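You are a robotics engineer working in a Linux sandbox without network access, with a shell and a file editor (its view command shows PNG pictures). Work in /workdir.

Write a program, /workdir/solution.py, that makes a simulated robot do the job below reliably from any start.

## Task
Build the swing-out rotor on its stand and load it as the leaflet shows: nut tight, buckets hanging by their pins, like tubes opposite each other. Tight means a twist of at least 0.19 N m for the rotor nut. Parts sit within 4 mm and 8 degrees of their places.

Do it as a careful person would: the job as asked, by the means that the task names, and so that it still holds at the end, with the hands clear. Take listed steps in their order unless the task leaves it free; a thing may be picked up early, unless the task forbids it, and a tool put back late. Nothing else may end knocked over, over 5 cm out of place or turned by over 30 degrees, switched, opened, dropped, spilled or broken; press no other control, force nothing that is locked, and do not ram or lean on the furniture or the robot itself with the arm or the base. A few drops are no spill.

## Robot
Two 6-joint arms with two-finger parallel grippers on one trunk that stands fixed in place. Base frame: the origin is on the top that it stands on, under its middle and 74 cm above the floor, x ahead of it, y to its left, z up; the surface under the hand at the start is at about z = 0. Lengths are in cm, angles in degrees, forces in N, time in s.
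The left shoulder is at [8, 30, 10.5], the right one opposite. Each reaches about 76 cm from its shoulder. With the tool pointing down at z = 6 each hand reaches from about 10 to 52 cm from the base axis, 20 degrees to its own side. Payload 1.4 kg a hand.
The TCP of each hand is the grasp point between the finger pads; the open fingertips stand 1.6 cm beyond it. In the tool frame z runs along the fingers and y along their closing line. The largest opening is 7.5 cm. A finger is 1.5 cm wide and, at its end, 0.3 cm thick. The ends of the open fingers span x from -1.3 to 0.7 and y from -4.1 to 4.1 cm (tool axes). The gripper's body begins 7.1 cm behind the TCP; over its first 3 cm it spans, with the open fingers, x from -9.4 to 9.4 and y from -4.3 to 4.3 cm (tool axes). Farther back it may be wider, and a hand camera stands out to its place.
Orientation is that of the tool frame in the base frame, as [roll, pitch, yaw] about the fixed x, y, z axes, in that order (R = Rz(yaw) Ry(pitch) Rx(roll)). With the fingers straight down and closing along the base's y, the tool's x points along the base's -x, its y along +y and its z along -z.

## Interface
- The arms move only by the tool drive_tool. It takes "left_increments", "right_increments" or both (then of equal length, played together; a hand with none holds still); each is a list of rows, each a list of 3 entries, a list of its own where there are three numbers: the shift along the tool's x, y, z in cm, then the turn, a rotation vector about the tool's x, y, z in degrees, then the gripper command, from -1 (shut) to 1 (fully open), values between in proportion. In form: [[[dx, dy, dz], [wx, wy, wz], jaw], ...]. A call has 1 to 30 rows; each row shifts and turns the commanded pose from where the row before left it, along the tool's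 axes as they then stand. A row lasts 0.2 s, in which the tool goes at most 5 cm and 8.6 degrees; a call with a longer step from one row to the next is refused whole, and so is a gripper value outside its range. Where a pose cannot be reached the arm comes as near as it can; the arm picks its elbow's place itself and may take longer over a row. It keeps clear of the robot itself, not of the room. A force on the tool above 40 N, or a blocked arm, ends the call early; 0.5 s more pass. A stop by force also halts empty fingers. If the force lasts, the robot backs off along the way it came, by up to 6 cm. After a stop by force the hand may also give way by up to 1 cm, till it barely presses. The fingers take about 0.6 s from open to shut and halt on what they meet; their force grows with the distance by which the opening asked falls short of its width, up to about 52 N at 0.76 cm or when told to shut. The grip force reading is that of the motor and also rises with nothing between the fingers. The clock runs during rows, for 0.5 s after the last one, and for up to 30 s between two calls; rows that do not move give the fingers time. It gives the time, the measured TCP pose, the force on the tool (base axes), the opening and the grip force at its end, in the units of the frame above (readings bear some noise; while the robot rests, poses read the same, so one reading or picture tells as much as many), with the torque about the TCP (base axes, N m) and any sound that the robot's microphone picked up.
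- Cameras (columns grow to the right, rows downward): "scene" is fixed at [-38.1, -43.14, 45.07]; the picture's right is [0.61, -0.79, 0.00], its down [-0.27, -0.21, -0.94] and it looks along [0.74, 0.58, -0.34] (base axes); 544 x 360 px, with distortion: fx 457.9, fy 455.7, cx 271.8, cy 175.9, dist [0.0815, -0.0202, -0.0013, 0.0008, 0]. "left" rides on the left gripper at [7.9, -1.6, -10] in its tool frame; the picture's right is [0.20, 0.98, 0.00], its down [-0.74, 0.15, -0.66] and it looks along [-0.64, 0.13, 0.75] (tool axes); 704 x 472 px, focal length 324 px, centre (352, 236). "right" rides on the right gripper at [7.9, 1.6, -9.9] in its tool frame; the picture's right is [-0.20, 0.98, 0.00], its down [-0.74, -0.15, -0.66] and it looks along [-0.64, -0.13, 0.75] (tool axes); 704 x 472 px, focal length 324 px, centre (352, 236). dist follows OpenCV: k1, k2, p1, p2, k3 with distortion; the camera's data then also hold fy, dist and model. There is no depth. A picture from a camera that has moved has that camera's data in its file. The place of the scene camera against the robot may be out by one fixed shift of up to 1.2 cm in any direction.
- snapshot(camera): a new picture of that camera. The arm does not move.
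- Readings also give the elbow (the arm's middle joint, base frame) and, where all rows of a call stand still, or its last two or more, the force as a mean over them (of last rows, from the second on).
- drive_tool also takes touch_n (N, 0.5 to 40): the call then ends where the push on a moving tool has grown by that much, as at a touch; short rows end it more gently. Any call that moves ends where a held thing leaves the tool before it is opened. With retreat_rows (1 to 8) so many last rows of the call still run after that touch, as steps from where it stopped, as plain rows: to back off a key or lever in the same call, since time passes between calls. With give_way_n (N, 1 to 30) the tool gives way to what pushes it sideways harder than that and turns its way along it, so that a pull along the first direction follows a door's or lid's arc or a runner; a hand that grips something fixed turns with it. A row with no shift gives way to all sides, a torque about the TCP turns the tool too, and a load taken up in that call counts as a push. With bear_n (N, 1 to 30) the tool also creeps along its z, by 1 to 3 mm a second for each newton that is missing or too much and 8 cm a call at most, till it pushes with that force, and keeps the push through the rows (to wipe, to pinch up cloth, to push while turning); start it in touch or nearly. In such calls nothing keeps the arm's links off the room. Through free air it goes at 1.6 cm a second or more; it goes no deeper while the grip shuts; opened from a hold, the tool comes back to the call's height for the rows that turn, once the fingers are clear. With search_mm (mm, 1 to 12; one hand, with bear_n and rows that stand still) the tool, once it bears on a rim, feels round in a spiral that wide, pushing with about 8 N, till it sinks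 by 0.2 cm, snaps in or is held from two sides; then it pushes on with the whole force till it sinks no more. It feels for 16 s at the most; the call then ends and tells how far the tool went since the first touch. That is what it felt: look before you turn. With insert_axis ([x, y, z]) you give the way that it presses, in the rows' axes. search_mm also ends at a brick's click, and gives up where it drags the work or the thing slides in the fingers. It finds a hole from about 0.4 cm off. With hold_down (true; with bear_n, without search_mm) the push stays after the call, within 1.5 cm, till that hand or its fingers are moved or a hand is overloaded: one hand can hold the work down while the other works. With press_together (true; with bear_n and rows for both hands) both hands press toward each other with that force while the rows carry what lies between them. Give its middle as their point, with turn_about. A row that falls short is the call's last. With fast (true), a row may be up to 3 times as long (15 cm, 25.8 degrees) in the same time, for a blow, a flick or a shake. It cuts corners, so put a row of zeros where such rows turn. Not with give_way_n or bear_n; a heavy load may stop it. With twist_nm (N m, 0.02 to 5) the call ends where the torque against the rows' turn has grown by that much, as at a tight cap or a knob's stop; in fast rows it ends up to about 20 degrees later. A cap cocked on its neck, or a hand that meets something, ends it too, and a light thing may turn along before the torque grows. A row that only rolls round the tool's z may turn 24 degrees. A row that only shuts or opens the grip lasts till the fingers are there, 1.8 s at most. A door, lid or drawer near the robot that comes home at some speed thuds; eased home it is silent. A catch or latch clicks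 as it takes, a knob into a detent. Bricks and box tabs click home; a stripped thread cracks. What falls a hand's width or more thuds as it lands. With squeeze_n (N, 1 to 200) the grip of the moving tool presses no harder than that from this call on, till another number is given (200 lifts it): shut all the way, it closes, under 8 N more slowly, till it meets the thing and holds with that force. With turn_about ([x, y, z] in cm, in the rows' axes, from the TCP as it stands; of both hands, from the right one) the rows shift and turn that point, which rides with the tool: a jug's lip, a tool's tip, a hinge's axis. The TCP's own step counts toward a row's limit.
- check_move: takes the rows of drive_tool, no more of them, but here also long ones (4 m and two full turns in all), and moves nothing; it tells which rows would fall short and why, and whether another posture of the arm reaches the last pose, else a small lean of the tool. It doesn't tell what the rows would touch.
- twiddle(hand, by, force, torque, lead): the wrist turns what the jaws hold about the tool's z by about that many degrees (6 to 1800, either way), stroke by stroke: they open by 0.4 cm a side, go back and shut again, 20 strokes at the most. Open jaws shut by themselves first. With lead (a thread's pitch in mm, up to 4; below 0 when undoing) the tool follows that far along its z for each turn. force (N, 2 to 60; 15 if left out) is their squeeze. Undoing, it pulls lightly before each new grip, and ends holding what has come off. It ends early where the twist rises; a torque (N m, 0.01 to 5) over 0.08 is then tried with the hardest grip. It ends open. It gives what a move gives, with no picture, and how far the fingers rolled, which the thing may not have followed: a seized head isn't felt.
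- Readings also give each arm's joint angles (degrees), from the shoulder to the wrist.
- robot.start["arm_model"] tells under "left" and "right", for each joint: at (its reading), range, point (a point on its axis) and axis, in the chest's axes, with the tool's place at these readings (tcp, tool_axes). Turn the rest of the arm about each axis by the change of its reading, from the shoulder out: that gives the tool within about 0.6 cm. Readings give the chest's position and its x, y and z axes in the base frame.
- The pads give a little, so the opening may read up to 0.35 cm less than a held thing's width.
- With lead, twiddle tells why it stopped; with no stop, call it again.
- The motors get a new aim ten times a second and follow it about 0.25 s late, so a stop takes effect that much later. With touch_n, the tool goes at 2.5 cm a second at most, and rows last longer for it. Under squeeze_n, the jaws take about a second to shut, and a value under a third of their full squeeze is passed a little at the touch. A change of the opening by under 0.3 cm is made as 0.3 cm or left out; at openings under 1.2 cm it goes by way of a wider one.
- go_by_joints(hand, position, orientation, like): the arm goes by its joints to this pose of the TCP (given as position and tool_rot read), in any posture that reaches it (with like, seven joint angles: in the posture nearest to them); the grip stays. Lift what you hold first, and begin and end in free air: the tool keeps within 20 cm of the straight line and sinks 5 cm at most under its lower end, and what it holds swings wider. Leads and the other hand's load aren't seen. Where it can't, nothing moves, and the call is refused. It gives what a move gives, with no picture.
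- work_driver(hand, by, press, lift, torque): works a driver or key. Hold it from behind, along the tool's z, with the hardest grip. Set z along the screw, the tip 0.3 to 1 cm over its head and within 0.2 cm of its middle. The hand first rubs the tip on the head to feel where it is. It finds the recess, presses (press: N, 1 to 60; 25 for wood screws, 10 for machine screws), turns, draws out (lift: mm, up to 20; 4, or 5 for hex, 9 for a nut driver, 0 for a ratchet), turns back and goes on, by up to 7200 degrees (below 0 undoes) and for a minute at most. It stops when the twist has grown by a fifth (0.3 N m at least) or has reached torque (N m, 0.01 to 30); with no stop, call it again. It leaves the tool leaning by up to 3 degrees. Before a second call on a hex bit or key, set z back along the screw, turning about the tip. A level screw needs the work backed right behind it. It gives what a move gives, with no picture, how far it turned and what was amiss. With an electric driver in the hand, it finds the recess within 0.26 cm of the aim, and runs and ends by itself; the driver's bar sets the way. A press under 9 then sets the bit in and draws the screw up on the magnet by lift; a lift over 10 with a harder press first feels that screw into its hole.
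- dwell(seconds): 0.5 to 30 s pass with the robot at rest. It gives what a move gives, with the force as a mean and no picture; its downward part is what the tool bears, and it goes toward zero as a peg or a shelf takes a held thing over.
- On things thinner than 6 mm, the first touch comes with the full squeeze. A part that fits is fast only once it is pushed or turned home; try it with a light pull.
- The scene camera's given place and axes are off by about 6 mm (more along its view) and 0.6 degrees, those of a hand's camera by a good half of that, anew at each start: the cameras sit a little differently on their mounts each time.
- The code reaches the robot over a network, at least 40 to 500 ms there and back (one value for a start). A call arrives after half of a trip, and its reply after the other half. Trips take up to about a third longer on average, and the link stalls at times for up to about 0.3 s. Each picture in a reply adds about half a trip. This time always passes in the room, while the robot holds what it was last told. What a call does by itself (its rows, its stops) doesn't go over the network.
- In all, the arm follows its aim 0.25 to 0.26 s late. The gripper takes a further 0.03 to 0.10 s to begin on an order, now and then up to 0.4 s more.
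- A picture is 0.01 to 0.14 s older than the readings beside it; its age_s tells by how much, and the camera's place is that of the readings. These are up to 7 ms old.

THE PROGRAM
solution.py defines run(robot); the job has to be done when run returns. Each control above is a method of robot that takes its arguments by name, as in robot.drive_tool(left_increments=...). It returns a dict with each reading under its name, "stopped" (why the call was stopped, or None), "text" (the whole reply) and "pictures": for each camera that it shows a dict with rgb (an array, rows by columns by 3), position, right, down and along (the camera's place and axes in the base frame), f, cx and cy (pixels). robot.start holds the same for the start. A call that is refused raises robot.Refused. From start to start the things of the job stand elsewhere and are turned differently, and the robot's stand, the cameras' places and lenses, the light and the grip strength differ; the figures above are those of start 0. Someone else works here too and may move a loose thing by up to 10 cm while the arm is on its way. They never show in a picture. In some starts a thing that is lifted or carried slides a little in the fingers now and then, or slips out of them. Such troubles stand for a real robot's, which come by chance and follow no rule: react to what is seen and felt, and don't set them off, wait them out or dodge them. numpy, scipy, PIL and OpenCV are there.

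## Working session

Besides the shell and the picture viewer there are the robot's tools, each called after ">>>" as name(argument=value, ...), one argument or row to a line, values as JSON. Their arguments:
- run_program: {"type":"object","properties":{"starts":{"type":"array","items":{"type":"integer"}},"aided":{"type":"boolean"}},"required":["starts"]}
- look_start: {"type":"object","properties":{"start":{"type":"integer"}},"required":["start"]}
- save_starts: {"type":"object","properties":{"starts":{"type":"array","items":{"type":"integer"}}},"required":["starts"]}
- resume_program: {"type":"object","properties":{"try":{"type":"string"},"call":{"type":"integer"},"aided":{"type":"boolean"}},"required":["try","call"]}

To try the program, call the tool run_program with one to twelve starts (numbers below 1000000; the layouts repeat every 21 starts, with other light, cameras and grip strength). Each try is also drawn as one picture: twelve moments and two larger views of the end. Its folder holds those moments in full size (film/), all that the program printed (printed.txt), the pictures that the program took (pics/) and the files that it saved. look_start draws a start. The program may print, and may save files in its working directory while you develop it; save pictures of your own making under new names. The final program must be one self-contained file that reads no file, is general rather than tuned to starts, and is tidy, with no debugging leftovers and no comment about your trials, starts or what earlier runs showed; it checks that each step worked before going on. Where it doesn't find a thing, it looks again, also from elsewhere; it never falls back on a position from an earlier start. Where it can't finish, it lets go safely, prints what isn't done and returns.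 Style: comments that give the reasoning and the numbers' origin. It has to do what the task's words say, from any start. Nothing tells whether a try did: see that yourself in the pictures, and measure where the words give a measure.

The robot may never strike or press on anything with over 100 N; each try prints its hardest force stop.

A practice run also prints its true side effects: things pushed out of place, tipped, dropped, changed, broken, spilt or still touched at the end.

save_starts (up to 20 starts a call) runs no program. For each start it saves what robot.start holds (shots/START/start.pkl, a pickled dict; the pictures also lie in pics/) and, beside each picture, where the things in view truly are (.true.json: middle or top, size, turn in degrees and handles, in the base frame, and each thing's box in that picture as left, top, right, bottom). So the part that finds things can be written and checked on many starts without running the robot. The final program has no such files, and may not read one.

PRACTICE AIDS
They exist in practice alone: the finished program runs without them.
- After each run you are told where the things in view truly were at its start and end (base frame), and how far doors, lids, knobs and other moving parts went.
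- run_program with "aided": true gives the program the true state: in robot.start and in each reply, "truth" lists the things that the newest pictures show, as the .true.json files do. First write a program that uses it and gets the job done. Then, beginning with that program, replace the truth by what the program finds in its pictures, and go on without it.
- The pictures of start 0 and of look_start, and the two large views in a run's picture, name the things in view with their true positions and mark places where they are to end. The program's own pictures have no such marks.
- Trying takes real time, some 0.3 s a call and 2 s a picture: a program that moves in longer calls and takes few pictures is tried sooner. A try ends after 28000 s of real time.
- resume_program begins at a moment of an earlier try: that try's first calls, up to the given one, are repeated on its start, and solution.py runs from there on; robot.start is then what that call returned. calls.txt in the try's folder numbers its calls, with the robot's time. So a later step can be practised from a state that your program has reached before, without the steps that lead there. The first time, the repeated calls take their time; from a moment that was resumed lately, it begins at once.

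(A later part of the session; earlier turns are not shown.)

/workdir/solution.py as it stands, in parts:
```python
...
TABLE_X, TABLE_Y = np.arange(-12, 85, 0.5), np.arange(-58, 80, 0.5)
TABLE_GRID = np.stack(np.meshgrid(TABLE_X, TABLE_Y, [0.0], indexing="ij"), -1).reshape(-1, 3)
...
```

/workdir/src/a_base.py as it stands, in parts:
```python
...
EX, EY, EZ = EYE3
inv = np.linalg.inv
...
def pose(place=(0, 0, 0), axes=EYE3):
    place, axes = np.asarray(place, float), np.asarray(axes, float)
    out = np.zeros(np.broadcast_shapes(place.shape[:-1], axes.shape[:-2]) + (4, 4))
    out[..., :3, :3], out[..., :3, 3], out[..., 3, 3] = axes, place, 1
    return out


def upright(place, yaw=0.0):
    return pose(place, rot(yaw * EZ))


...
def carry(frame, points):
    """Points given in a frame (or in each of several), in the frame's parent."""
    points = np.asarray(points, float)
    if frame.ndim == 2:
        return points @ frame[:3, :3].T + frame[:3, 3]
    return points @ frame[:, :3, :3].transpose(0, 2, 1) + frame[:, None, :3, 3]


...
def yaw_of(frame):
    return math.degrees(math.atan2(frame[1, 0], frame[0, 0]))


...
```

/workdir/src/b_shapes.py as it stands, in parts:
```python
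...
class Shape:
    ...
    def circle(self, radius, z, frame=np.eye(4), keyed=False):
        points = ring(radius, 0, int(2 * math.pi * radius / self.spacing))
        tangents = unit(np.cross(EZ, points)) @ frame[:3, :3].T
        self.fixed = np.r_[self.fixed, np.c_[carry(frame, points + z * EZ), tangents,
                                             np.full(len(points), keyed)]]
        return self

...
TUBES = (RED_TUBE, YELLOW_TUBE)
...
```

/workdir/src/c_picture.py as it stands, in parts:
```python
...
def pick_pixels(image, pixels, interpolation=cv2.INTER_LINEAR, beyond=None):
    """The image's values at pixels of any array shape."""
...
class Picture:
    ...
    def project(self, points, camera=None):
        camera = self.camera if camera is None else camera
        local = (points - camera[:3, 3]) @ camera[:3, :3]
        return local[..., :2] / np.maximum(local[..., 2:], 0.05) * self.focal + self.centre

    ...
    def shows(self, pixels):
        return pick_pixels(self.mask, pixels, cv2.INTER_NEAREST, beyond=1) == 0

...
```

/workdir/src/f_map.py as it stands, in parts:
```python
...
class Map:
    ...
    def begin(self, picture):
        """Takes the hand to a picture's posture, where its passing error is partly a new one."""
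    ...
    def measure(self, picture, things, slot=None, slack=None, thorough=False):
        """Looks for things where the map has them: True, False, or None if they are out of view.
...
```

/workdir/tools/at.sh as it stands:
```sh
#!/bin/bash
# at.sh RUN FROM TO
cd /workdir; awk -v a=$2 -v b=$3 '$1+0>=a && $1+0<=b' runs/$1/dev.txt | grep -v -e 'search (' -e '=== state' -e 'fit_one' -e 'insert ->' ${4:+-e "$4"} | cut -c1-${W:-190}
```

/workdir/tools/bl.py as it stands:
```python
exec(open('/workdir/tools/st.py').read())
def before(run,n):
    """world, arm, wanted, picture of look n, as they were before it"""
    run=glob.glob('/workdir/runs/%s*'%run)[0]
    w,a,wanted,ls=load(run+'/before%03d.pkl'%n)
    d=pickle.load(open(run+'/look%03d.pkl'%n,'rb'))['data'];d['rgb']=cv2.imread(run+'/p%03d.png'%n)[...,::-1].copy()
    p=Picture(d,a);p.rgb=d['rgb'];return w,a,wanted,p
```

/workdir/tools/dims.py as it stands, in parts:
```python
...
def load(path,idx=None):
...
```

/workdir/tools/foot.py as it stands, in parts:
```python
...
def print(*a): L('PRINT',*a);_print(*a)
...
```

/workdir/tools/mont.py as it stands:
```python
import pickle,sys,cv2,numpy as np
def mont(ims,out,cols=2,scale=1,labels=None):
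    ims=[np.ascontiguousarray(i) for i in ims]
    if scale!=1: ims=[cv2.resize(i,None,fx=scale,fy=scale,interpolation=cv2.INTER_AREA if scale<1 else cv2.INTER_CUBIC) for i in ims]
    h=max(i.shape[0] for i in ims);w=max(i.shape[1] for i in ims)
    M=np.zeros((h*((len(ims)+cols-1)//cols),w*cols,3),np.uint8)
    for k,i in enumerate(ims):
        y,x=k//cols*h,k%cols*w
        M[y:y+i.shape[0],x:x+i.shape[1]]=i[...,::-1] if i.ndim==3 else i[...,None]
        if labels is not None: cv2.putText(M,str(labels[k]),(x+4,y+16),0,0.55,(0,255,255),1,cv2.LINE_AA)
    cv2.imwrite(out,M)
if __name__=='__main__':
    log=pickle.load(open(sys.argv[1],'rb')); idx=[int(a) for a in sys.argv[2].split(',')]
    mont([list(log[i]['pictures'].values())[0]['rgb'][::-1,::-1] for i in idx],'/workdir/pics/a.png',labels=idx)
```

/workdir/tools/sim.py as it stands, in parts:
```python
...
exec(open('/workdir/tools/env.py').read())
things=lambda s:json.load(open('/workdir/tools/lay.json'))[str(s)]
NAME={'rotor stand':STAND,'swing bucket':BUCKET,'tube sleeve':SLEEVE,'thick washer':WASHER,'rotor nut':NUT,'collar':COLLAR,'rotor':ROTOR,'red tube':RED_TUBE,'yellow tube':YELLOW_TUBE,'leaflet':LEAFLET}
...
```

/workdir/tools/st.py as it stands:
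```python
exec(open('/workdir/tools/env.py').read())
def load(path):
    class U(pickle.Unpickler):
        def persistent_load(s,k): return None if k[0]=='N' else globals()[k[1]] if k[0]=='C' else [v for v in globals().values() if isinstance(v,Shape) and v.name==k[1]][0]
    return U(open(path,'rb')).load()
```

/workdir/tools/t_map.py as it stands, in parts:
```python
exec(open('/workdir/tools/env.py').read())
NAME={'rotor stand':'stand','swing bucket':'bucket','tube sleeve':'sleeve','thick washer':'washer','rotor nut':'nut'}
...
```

```bash
cd /workdir && cat tools/env.py; python3 - <<'E'
import pickle
d=pickle.load(open('/tmp/tab8.pkl','rb'))
print(type(d),[type(x) for x in d]);print(d[1][:3] if isinstance(d[1],list) else d[1])
E
```

```text
import sys,glob,pickle,json,time;sys.path.append('/workdir/tools')
from mont import mont
for _f in sorted(glob.glob('/workdir/src/[a-y]_*.py')): exec(compile(open(_f).read(),_f,'exec'))
np.set_printoptions(suppress=True,linewidth=200,precision=2)
def read_pose(d,s): return pose(d[s+'_position'],Rotation.from_euler('xyz',d[s+'_tool_rot'],degrees=True).as_matrix())
def overlay(p,rgb,items,sc=2,crop=None):
    im=cv2.resize(rgb,None,fx=sc,fy=sc,interpolation=cv2.INTER_CUBIC);allu=[]
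    for shape,fr,keyed,col in items:
        e,_=p.outline(shape,fr,(),keyed);uv=(p.project(carry(fr,e[:,:3]))+0.5)*sc;allu.append(uv)
        for u in uv: cv2.circle(im,(int(u[0]),int(u[1])),1 if sc>1.9 else 0,col,-1)
    if crop:
        c=np.vstack(allu);c=(c.min(0)+c.max(0))/2;x,y=np.clip(c-crop/2,0,np.array(im.shape[1::-1])-crop).astype(int);im=im[y:y+crop,x:x+crop]
    return im[::-1,::-1]
<class 'dict'> [<class 'str'>, <class 'str'>]Traceback (most recent call last):
  File "<stdin>", line 3, in <module>
KeyError: 1
```

```bash
cd /workdir && cat > /tmp/wall.py <<'E'
exec(open('/workdir/tools/env.py').read())
LAY=json.load(open('/workdir/tools/lay.json'))
def find_wall(table,leaflet):
    x,y,_=carry(inv(leaflet),TABLE_GRID).T
    beside=(abs(x)>23)&(abs(x)<75)
    best=(-1e9,None)
    for yaw in np.arange(-14,14.1,1.0):
        frame=leaflet@upright((0,0,0),yaw)
        back=carry(inv(frame),TABLE_GRID[beside])[:,1]
        bins=np.arange(-5,36,0.5)
        sums=np.histogram(back,bins,weights=table.ravel()[beside])[0]
        steps=np.convolve(sums,np.r_[[-1]*8,[1]*8],'valid')
        k=steps.argmax()
        if steps[k]>best[0]: best=(steps[k],yaw,bins[k+8],frame@pose(bins[k+8]*EY))
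    return best
ims=[]
for s in range(20):
    d=pickle.load(open('/tmp/tab%d.pkl'%s,'rb'));keys=list(d);tab,th=d[keys[0]],d[keys[1]]
    lf=[t for t in th if t[0]=='leaflet']
    im=np.dstack([((tab+1)*127).astype(np.uint8)]*3).copy()
    px=lambda p:(int((p[1]-TABLE_Y[0])*2),int((p[0]-TABLE_X[0])*2))
    if lf:
        L=upright(lf[0][1][:3,3],yaw_of(lf[0][1]));b=find_wall(tab,L);print(s,L[:2,3].round(),round(yaw_of(L)),b[:3],round(yaw_of(b[3])),'dist %.1f'%(b[3][:3,3]@b[3][:3,1]))
        cv2.line(im,px(carry(b[3],(-90,0,0))),px(carry(b[3],(90,0,0))),(255,0,0),1)
        cv2.line(im,px(carry(L,(-21,-9.6,0))),px(carry(L,(21,-9.6,0))),(0,255,0),1)
    else: print(s,'no leaflet')
    for y in(30,-30): cv2.circle(im,px((6,y)),8,(0,0,255),2)
    im=im[::-1,::-1].copy();cv2.putText(im,str(s),(5,20),0,0.7,(255,255,0),2);ims.append(im)
mont(ims,'/workdir/pics/a.png',cols=5,scale=1.1)
E
python3 /tmp/wall.py
```

```text
0 [63. 24.] -97 (np.float64(1657.0947265625), np.float64(6.0), np.float64(16.5)) -91 dist 79.4
1 [68.  2.] -92 (np.float64(1728.9296875), np.float64(1.0), np.float64(12.0)) -91 dist 80.2
2 [55. 25.] -82 (np.float64(1626.3505859375), np.float64(-9.0), np.float64(16.0)) -91 dist 70.3
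3 [61. 25.] -86 (np.float64(1821.732421875), np.float64(-4.0), np.float64(13.5)) -90 dist 74.8
4 [66.  1.] -96 (np.float64(1656.3671875), np.float64(6.0), np.float64(13.5)) -90 dist 79.6
5 [65.  3.] -85 (np.float64(1831.43359375), np.float64(-5.0), np.float64(14.5)) -90 dist 79.6
6 [65. 17.] -94 (np.float64(1549.5478515625), np.float64(4.0), np.float64(14.5)) -90 dist 79.9
7 [59.  9.] -84 (np.float64(1708.89453125), np.float64(-6.0), np.float64(16.0)) -90 dist 75.4
8 [63. -1.] -129 (np.float64(1011.361328125), np.float64(-6.0), np.float64(13.0)) -135 dist 58.4
9 [65. 13.] -92 (np.float64(1760.44140625), np.float64(2.0), np.float64(15.5)) -90 dist 80.2
10 [67.  5.] -92 (np.float64(1485.880859375), np.float64(2.0), np.float64(13.0)) -90 dist 80.0
11 [ 58. -18.] -134 (np.float64(521.29296875), np.float64(4.0), np.float64(8.5)) -130 dist 64.1
12 [62. 10.] -88 (np.float64(1665.17578125), np.float64(-1.0), np.float64(13.0)) -89 dist 75.2
13 [67. 17.] -94 (np.float64(1627.70703125), np.float64(4.0), np.float64(13.5)) -90 dist 80.5
14 [60. 18.] -89 (np.float64(1366.9638671875), np.float64(-1.0), np.float64(19.0)) -90 dist 79.4
15 [68. 28.] -87 (np.float64(1550.5517578125), np.float64(-3.0), np.float64(13.0)) -90 dist 80.6
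16 [67. 20.] -89 (np.float64(1630.80078125), np.float64(-1.0), np.float64(12.5)) -90 dist 79.3
17 [63. 15.] -93 (np.float64(1414.5751953125), np.float64(4.0), np.float64(16.0)) -89 dist 79.4
18 [65. 21.] -98 (np.float64(1716.986328125), np.float64(8.0), np.float64(15.0)) -90 dist 80.4
19 [62. 13.] -83 (np.float64(1668.8115234375), np.float64(-7.0), np.float64(17.0)) -90 dist 78.9
```

View /workdir/pics/a.png

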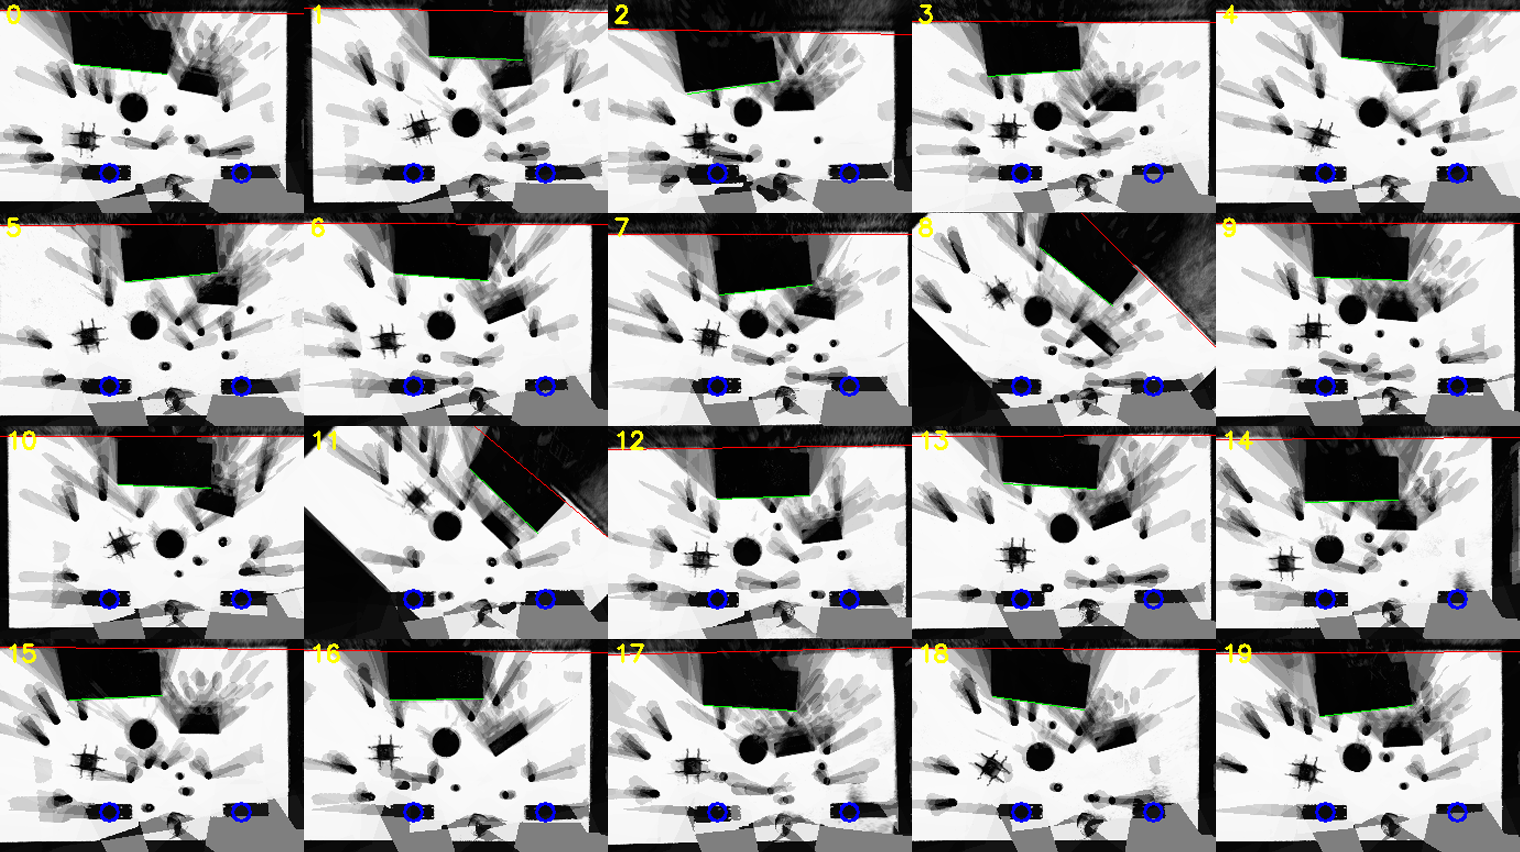

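```bash
cd /workdir && sed -i 's/for s in range(20):/for s in (8,11):/; s/cols=5,scale=1.1/cols=2,scale=2.8/' /tmp/wall.py && python3 /tmp/wall.py
```

```text
8 [63. -1.] -129 (np.float64(1011.361328125), np.float64(-6.0), np.float64(13.0)) -135 dist 58.4
11 [ 58. -18.] -134 (np.float64(521.29296875), np.float64(4.0), np.float64(8.5)) -130 dist 64.1
```

View /workdir/pics/a.png

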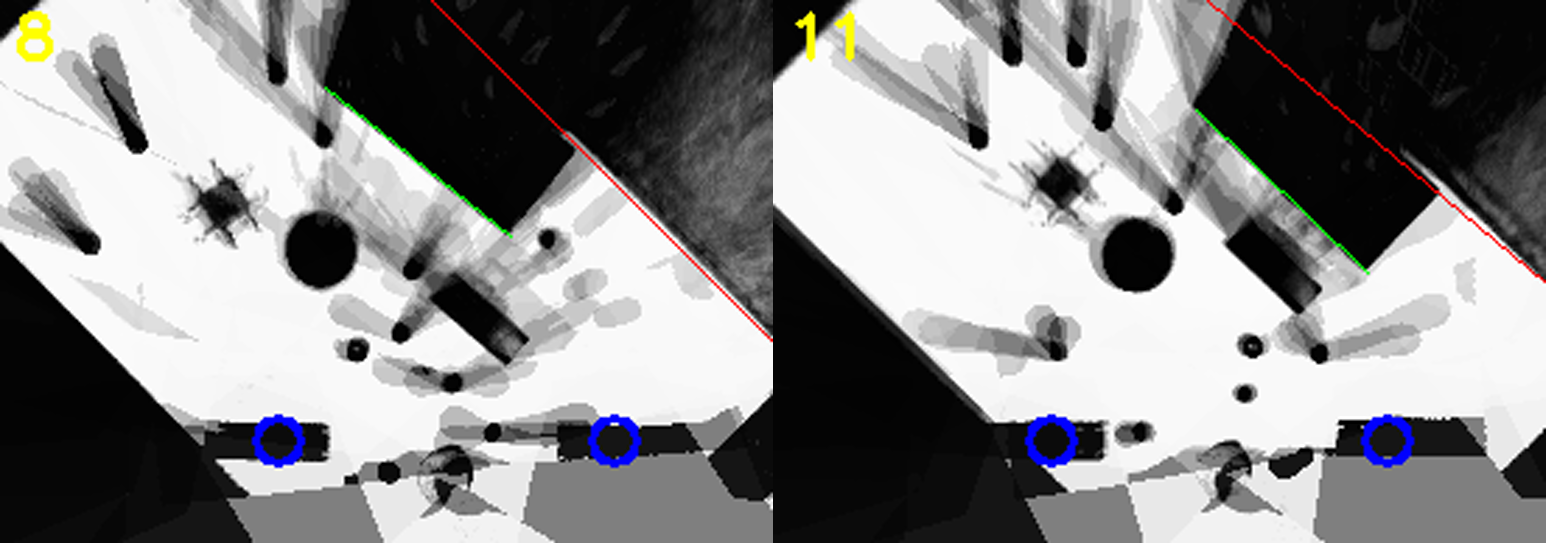

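```bash
cd /workdir && grep -h -o "out of reach.\{0,260\}" runs/030*/calls.txt runs/02[6-9]*/calls.txt 2>/dev/null | cut -c1-260 | sed 's/[0-9.]\+/N/g' | sort | uniq -c | sort -rn | head; ls runs/030_start53 | grep -v -e '^p[0-9]' -e '^look' -e '^state' -e '^before'; sed -n 606,609p runs/030_start53/calls.txt | cut -c1-400
```

```text
calls.txt
dev.txt
film.png
log.pkl
printed.txt
solution.py
606 1155.4 s drive_tool
607 1156.8 s drive_tool
608 1157.8 s drive_tool
609 1159.0 s drive_tool
```

```bash
cd /workdir && W=220 tools/at.sh 030_start53 590 640; grep -rl "out of reach" runs/*/dev.txt runs/*/printed.txt 2>/dev/null | head; python3 - <<'E'
import glob
exec(open('/workdir/tools/env.py').read())
exec(open('/workdir/tools/st.py').read())
for f in sorted(glob.glob('/workdir/runs/030_start53/state06*.pkl'))[:4]:
    J=load(f)
    for a in J.arms: print(f[-13:],a.side,a.reply['text'][:300].replace('\n',' | '))
E
```

```text
 590    before wiggle h 6.96 aim-read 0.21 [2.6, -1.9, 3.1]
 591   lower -> True rel [ 0.02 -0.06  6.68] tilt 0.9 twist 0.0 F [-0.3, -0.1, 0.5]
 597   lower -> True rel [-0.05 -0.04  0.23] tilt 0.5 twist -0.0 F [3.9, -1.8, 2.5]
 598   look#137 l TTTT buc q0.84 s0.37 x15 | sle q0.75 s0.46 x68 | *sle q0.79 s0.44 x1
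 601   look#138 l TTTT buc q0.86 s0.41 x10 | sle q0.75 s0.53 x6
 601  let_go L seat(bucket [42.3  9.7  3.5]) [0. 0. 0.] ->  
 601  plan sleeve[  3.5 -14.5  -0. ] seat(bucket [43.9 18.5  3.5]) -> (8.27,L,(14,6),seat(bucket [43.9 18.5  3.5])) 
 603   look#139 l T sle q0.88 s1.00 x5
 606   arrive z9.0 [  0.9  -8.6 -10.4] [  0.3  -3.5 -15.2] rot 1.5
 606  pick L sleeve[  3.5 -14.5  -0. ] (14,6) !! the left hand is held back
 606  PRINT the left hand is held back
 608  recover ->  
 608  plan sleeve[  3.5 -14.5  -0. ] seat(bucket [43.9 18.5  3.5]) -> (7.14,L,(10,5),seat(bucket [43.9 18.5  3.5])) 
 610   look#140 l T sle q0.84 s1.00 x4
 612   arrive z9.0 [ -4.8 -14.8 -26.4] rot 32.7
 612  pick L sleeve[  3.5 -14.5  -0. ] (10,5) !! the left hand is held back
 612  PRINT the left hand is held back
 614  recover ->  
 614  plan sleeve[  3.5 -14.5  -0. ] seat(bucket [43.9 18.5  3.5]) -> (6.45,L,(17,5),seat(bucket [43.9 18.5  3.5])) 
 615  pick L sleeve[  3.5 -14.5  -0. ] (17,5) !! the left arm fell short
 615  PRINT the left arm fell short
 617  recover ->  
 617  plan sleeve[  3.5 -14.5  -0. ] seat(bucket [43.9 18.5  3.5]) -> (4.76,L,(12,6),seat(bucket [43.9 18.5  3.5])) 
 619   look#141 l T sle q0.81 s1.00 x5
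 621   arrive z9.0 [ -3.2 -10.4 -15. ] rot 28.0
 621  pick L sleeve[  3.5 -14.5  -0. ] (12,6) !! the left hand is held back
 621  PRINT the left hand is held back
 623  recover ->  
 623  plan sleeve[  3.5 -14.5  -0. ] seat(bucket [43.9 18.5  3.5]) -> (7.08,R,(0,2),seat(table [20.  2.  0.])) 
 625  pick R sleeve[  3.5 -14.5  -0. ] (0,2) !! the left arm fell short
 625  PRINT the left arm fell short
 627  recover ->  
 627  plan sleeve[  3.5 -14.5  -0. ] seat(bucket [43.9 18.5  3.5]) -> (6.87,R,(5,2),seat(table [20.  2.  0.])) 
 631   look#142 r T sle q0.89 s1.00 x14
 634   arrive z8.9 [-0.4 -2.  -1.6] [-1.2  1.  -0.8] rot 0.4
 635   look#143 r T sle q0.83 s1.00 x3
 637  pick R sleeve[  3.4 -14.8   2.8] (5,2) -> True gap 3.51 posture [99. 15. 12. 43. -1.]
 639     look#144 r T *G11 q0.73 s0.20 x10 | sle q0.83 s0.75 x5
 639    sight ->  rel [-0.97  0.14  1.78] tilt 1.0 twist 0.0 F [-2.8, -5.5, -3.0]
 639   bring -> [0. 0. 0.] posture [68. 35. 11.  2.  0.]
 640   arrive z0.7 [ 2.2 -1.1  1.3] rot 0.5
runs/030_start52/dev.txt
runs/030_start52/printed.txt
state0601.pkl left time_s: 1143.0 | left_position: [41.57, 9.03, 15.98] | left_tool_rot: [-178.2, 24.4, 155.5] | left_contact_force: [-1.0, 0.8, -1.7] | left_ft_torque: [-0.02, -0.02, 0.02] | left_finger_gap: 4.54 | left_grip_force: 0.1 | left_joint angles: [30.2, 18.6, 0.0, 75.6, 61.2, 90.6, 5.2] | left_elbow: [15.0, 24.72, 35.5] | ri
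state0601.pkl right time_s: 88.5 | left_position: [17.33, 48.89, 22.63] | left_tool_rot: [178.6, 22.2, -125.1] | left_contact_force: [2.0, 0.9, 1.4] | left_ft_torque: [0.03, 0.03, 0.0] | left_finger_gap: 0.0 | left_grip_force: 35.1 | left_joint angles: [-58.3, -17.2, 0.0, 95.6, 79.4, 90.1, -3.2] | left_elbow: [3.01, 25.1, 35.71] | right
state0608.pkl left time_s: 1157.8 | left_position: [1.67, -15.59, 12.13] | left_tool_rot: [178.1, 29.5, 52.2] | left_contact_force: [1.0, 3.5, -1.1] | left_ft_torque: [-0.02, 0.08, -0.02] | left_finger_gap: 5.14 | left_grip_force: 0.1 | left_joint angles: [92.9, 25.6, 0.0, 75.6, 52.8, 75.2, -31.0] | left_elbow: [5.29, 16.59, 34.29] | l
state0608.pkl right time_s: 88.5 | left_position: [17.33, 48.89, 22.63] | left_tool_rot: [178.6, 22.2, -125.1] | left_contact_force: [2.0, 0.9, 1.4] | left_ft_torque: [0.03, 0.03, 0.0] | left_finger_gap: 0.0 | left_grip_force: 35.1 | left_joint angles: [-58.3, -17.2, 0.0, 95.6, 79.4, 90.1, -3.2] | left_elbow: [3.01, 25.1, 35.71] | right
state0614.pkl left time_s: 1162.6 | left_position: [1.7, -14.54, 13.05] | left_tool_rot: [177.6, 28.5, 43.2] | left_contact_force: [0.0, 2.1, -0.8] | left_ft_torque: [-0.04, -0.04, 0.04] | left_finger_gap: 5.14 | left_grip_force: 0.0 | left_joint angles: [92.5, 25.3, 0.0, 73.4, 58.4, 72.3, -40.1] | left_elbow: [5.4, 16.69, 34.4] | left
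state0614.pkl right time_s: 88.5 | left_position: [17.33, 48.89, 22.63] | left_tool_rot: [178.6, 22.2, -125.1] | left_contact_force: [2.0, 0.9, 1.4] | left_ft_torque: [0.03, 0.03, 0.0] | left_finger_gap: 0.0 | left_grip_force: 35.1 | left_joint angles: [-58.3, -17.2, 0.0, 95.6, 79.4, 90.1, -3.2] | left_elbow: [3.01, 25.1, 35.71] | right
state0617.pkl left time_s: 1167.5 | left_position: [1.3, -13.58, 16.08] | left_tool_rot: [-171.7, 31.0, 94.9] | left_contact_force: [2.2, 0.5, -0.3] | left_ft_torque: [-0.01, 0.02, -0.06] | left_finger_gap: 5.14 | left_grip_force: 0.0 | left_joint angles: [94.0, 17.3, 0.0, 79.6, 51.3, 86.4, 7.7] | left_elbow: [5.29, 20.22, 35.72] | rig
state0617.pkl right time_s: 88.5 | left_position: [17.33, 48.89, 22.63] | left_tool_rot: [178.6, 22.2, -125.1] | left_contact_force: [2.0, 0.9, 1.4] | left_ft_torque: [0.03, 0.03, 0.0] | left_finger_gap: 0.0 | left_grip_force: 35.1 | left_joint angles: [-58.3, -17.2, 0.0, 95.6, 79.4, 90.1, -3.2] | left_elbow: [3.01, 25.1, 35.71] | right
```

```bash
cd /workdir && grep "out of reach" runs/030_start52/dev.txt | cut -c1-300 | head -3; python3 - <<'E'
import glob
exec(open('/workdir/tools/env.py').read())
exec(open('/workdir/tools/st.py').read())
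import re,collections
C=collections.Counter()
for f in sorted(glob.glob('/workdir/runs/030_start5*/state*.pkl')):
    try: J=load(f)
    except Exception as e: continue
    for a in J.arms:
        for l in a.reply['text'].split('\n'):
            if not re.match(r'(time_s|left_|right_|chest)',l): C[l[:300]]+=1
for k,v in C.most_common(12): print(v,k)
print(list(J.arms[0].reply))
E
```

```text
 867   bring R seat(sleeve [35.8 -1.6  4.1]) !! the red tube has slid out of reach of its place
 867  insert R seat(sleeve [35.8 -1.6  4.1]) !! the red tube has slid out of reach of its place
 867  PRINT the red tube has slid out of reach of its place
63 right joints allow a turn about the tool's z of: [120.0, -130.0]
40 stops so far: 4
32 left joints allow a turn about the tool's z of: [130.0, -120.0]
18 right joints allow a turn about the tool's z of: [130.0, -130.0]
16 left joints allow a turn about the tool's z of: [120.0, -120.0]
16 right joints allow a turn about the tool's z of: [130.0, -120.0]
14 left joints allow a turn about the tool's z of: [130.0, -110.0]
13 right joints allow a turn about the tool's z of: [120.0, -120.0]
12 left joints allow a turn about the tool's z of: [130.0, -130.0]
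11 right joints allow a turn about the tool's z of: [80.0, -160.0]
9 left joints allow a turn about the tool's z of: [110.0, -130.0]
9 left joints allow a turn about the tool's z of: [120.0, -130.0]
['stopped', 'text', 'time_s', 'left_position', 'left_tool_rot', 'left_contact_force', 'left_ft_torque', 'left_finger_gap', 'left_grip_force', 'left_joint angles', 'left_elbow', 'right_position', 'right_tool_rot', 'right_contact_force', 'right_ft_torque', 'right_finger_gap', 'right_grip_force', 'right_joint angles', 'right_elbow', "left joints allow a turn about the tool's z of", 'chest position', 'chest axes', 'pictures']
```

```bash
cd /workdir && W=150 tools/at.sh 030_start54 682 712; grep -h "before wiggle" runs/030_start5[0-4]/dev.txt runs/030_start49/dev.txt | wc -l
```

```text
 682    look#165 r TTTT sle q0.83 s0.78 x1 | buc q0.87 s0.38 x3
 682   sight ->  rel [-0.02  0.04  7.27] tilt 0.5 twist -0.0 F [1.3, 4.9, 2.6]
 683   lower -> True rel [0.07 0.04 6.49] tilt 0.6 twist -0.0 F [0.8, 4.2, 1.7]
 688    before wiggle h 0.38 aim-read 0.55 [0.5, 3.9, 1.3]
 689    before wiggle h 0.54 aim-read 0.41 [-1.6, -2.2, -2.9]
 690    before wiggle h 0.62 aim-read 0.33 [-2.6, -6.7, -3.6]
 691   lower -> False rel [0.13 0.01 0.68] tilt 0.7 twist -0.0 F [-2.0, -4.7, -2.3]
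 692   look#166 r TTTT *rot q0.81 s0.45 x3 | buc q0.80 s0.59 x28 | *buc q0.86 s0.59 x12 | sle q0.81 s0.45 x8
 694    look#167 r T?TT sle q0.87 s0.78 x1
 694   sight ->  rel [-0.02 -0.16  8.28] tilt 1.1 twist 0.0 F [-1.0, -4.5, -3.1]
 697   arrive z11.0 [-1.6 -0.4  1.6] [-0.2  0.4 -2.1] [-0.2  0.3  0.6] rot 0.1
 698    look#168 r TTTT sle q0.85 s0.79 x0 | buc q0.84 s0.37 x4 | *nut q0.70 s1.00 x5
 698   sight ->  rel [0.03 0.02 7.37] tilt 0.1 twist 0.0 F [1.4, 4.2, 2.8]
 699    before wiggle h 6.90 aim-read 0.44 [1.0, 4.5, 3.5]
 700    before wiggle h 6.95 aim-read 0.41 [-1.3, -3.6, -2.9]
 701    before wiggle h 7.21 aim-read 0.15 [0.3, 2.6, 1.6]
 702   lower -> False rel [-0.14 -0.1   7.36] tilt 1.3 twist 0.0 F [-0.7, -3.0, -2.8]
 704    look#169 r T?TT *rot q0.73 s0.36 x9 | sle q0.86 s0.78 x1 | *nut q0.76 s1.00 x9
 704   sight ->  rel [ 0.08 -0.13  7.93] tilt 1.5 twist -0.0 F [-1.4, -4.6, -3.2]
 708   arrive z11.0 [1.1 0.  0.9] [ 1.4 -0.9  1.2] [ 0.4 -0.7 -2.5] [-0.2  0.2 -0.2] rot 0.3
 709    look#170 r TTTT *rot q0.75 s0.38 x14 | sle q0.85 s0.78 x0 | buc q0.75 s0.37 x3 | *nut q0.77 s1.00 x9
 709   sight ->  rel [-0.13 -0.12  7.42] tilt 0.2 twist 0.0 F [1.2, 3.6, 2.7]
118
```

```bash
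cd /workdir && cat tools/bl.py tools/st.py; cat > /tmp/liq.py <<'E'
exec(open('/workdir/tools/bl.py').read())
import re
for run in ['030_start50','030_start52','030_start53','030_start54']:
    ns=[int(m) for m in re.findall(r'look#(\d+) . T... .*(?:red|yel) q',open('/workdir/runs/%s/dev.txt'%run).read())]
    for n in ns[::4][:5]:
        w,arm,wanted,p=before(run,n)
        t=wanted[0]
        if t.shape not in TUBES or not isinstance(t.parent,Hand): continue
        w.begin(p);w.measure(p,[t])
        px=p.project(carry(t.frame,np.outer([1,2.5,4,5.5,7,8.5,10,11.3],EZ)))
        tone=pick_pixels(p.tone,px)-p.table_tone
        print(run[-2:],n,t.shape.name[:3],' '.join('%5.2f,%5.2f,%5.2f|'%tuple(x) if s else '   -   |' for x,s in zip(tone,p.shows(px))))
E
python3 /tmp/liq.py
```

```text
exec(open('/workdir/tools/st.py').read())
def before(run,n):
    """world, arm, wanted, picture of look n, as they were before it"""
    run=glob.glob('/workdir/runs/%s*'%run)[0]
    w,a,wanted,ls=load(run+'/before%03d.pkl'%n)
    d=pickle.load(open(run+'/look%03d.pkl'%n,'rb'))['data'];d['rgb']=cv2.imread(run+'/p%03d.png'%n)[...,::-1].copy()
    p=Picture(d,a);p.rgb=d['rgb'];return w,a,wanted,p
exec(open('/workdir/tools/env.py').read())
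def load(path):
    class U(pickle.Unpickler):
        def persistent_load(s,k): return None if k[0]=='N' else globals()[k[1]] if k[0]=='C' else [v for v in globals().values() if isinstance(v,Shape) and v.name==k[1]][0]
    return U(open(path,'rb')).load()
```

```bash
cd /workdir && sed -i 's/ \. T\.\.\. \.\*/ . T[TF?]+ .*/' /tmp/liq.py && python3 /tmp/liq.py
```

```text
50 180 yel  0.19,-0.42,-0.44|  0.19,-0.46,-0.38|  0.19,-0.39,-0.33|  0.18,-0.39,-0.28|  0.19,-0.42,-0.27|  0.20,-0.43,-0.27|  0.04,-0.03, 0.01|  0.21,-1.14,-0.23|
50 192 red -0.04, 0.08,-2.25|  0.02, 0.12,-2.07|  0.01, 0.13,-2.03| -0.50, 0.61,-1.06| -0.37, 0.56,-0.74| -0.03, 0.20,-0.48|  0.15,-0.00,-0.31|  1.01,-0.05,-1.36|
50 200 red  0.14, 0.27,-1.12|  0.39, 0.21,-0.98|  0.31, 0.02,-0.73|  0.33, 0.01,-0.72|  0.31, 0.01,-0.67|  0.04, 0.00,-0.01|  0.04,-0.00, 0.02|  0.99,-0.10,-1.32|
50 204 red  0.37, 0.21,-0.94|  0.30, 0.02,-0.71|  0.31, 0.01,-0.71|  0.33, 0.02,-0.69|  0.12, 0.15,-0.53|  0.01, 0.01,-0.17|  0.05,-0.02,-0.44|  1.10,-0.11,-1.26|
52 171 yel  0.18,-0.42,-0.12|  0.19,-0.46,-0.10|  0.19,-0.45,-0.08|  0.19,-0.47,-0.07|  0.19,-0.49,-0.05|  0.19,-0.48,-0.05|  0.19, 0.02,-0.42|  0.20,-1.06,-0.13|
52 175 yel  0.17,-0.45,-0.04|  0.18,-0.45,-0.04|  0.18,-0.46,-0.02|  0.20,-0.49,-0.03|  0.20,-0.49,-0.01|  0.20,-0.51,-0.01|  0.00, 0.00, 0.07|  0.20,-1.08,-0.07|
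53 181 yel  0.15,-0.32,-0.26|  0.17,-0.37,-0.27|  0.18,-0.44,-0.28|  0.17,-0.40,-0.25|  0.17,-0.42,-0.22|  0.18,-0.41,-0.24|  0.04,-0.01,-0.01|  0.19,-1.11,-0.20|
53 190 red  0.41, 0.12,-0.96|  0.39, 0.13,-0.87|  0.33, 0.02,-0.71|  0.36, 0.02,-0.70|  0.00,-0.00,-0.12|  0.00,-0.00,-0.09|  0.85,-0.04,-1.25|  0.67,-0.01,-1.25|
53 194 red  0.31, 0.02,-0.63|  0.33, 0.02,-0.64|  0.36, 0.02,-0.66|  0.39, 0.03,-0.72| -0.03, 0.20,-0.41|  0.05,-0.08,-0.12|  0.04, 0.00,-0.06|  1.08,-0.07,-1.20|
53 203 red  0.22, 0.03,-0.72|  0.38, 0.13,-0.93|  0.39, 0.11,-0.87|  0.33, 0.02,-0.71|  0.34, 0.01,-0.71|  0.00,-0.01,-0.10|  0.00,-0.00,-0.11|  1.02,-0.06,-1.41|
54 189 yel  0.17,-0.32,-0.37|  0.18,-0.37,-0.38|  0.21,-0.47,-0.37|  0.19,-0.44,-0.32|  0.18,-0.46,-0.29|  0.18,-0.46,-0.28| -0.01, 0.17,-0.49|  0.20,-0.96,-0.49|
54 193 yel  1.27,-0.19,-1.90| -0.01, 0.11,-2.01| -0.02, 0.11,-1.91| -0.47, 0.61,-0.99| -0.40, 0.58,-0.74|  0.18,-0.38,-0.36|  0.04,-0.00, 0.09|  0.20,-1.05,-0.38|
54 201 red  0.33, 0.18,-0.94|  0.33, 0.02,-0.67|  0.36, 0.01,-0.65|  0.37, 0.01,-0.62| -0.10, 0.28,-0.24| -0.01,-0.01, 0.06| -0.01,-0.01, 0.06|  0.97,-0.09,-1.30|
54 210 red    -   |    -   |  0.39,-0.00,-0.76|  0.40, 0.01,-0.76|  0.04,-0.00, 0.17|  0.04,-0.00,-0.02|  0.04,-0.00, 0.18|  0.87,-0.04,-1.38|
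```

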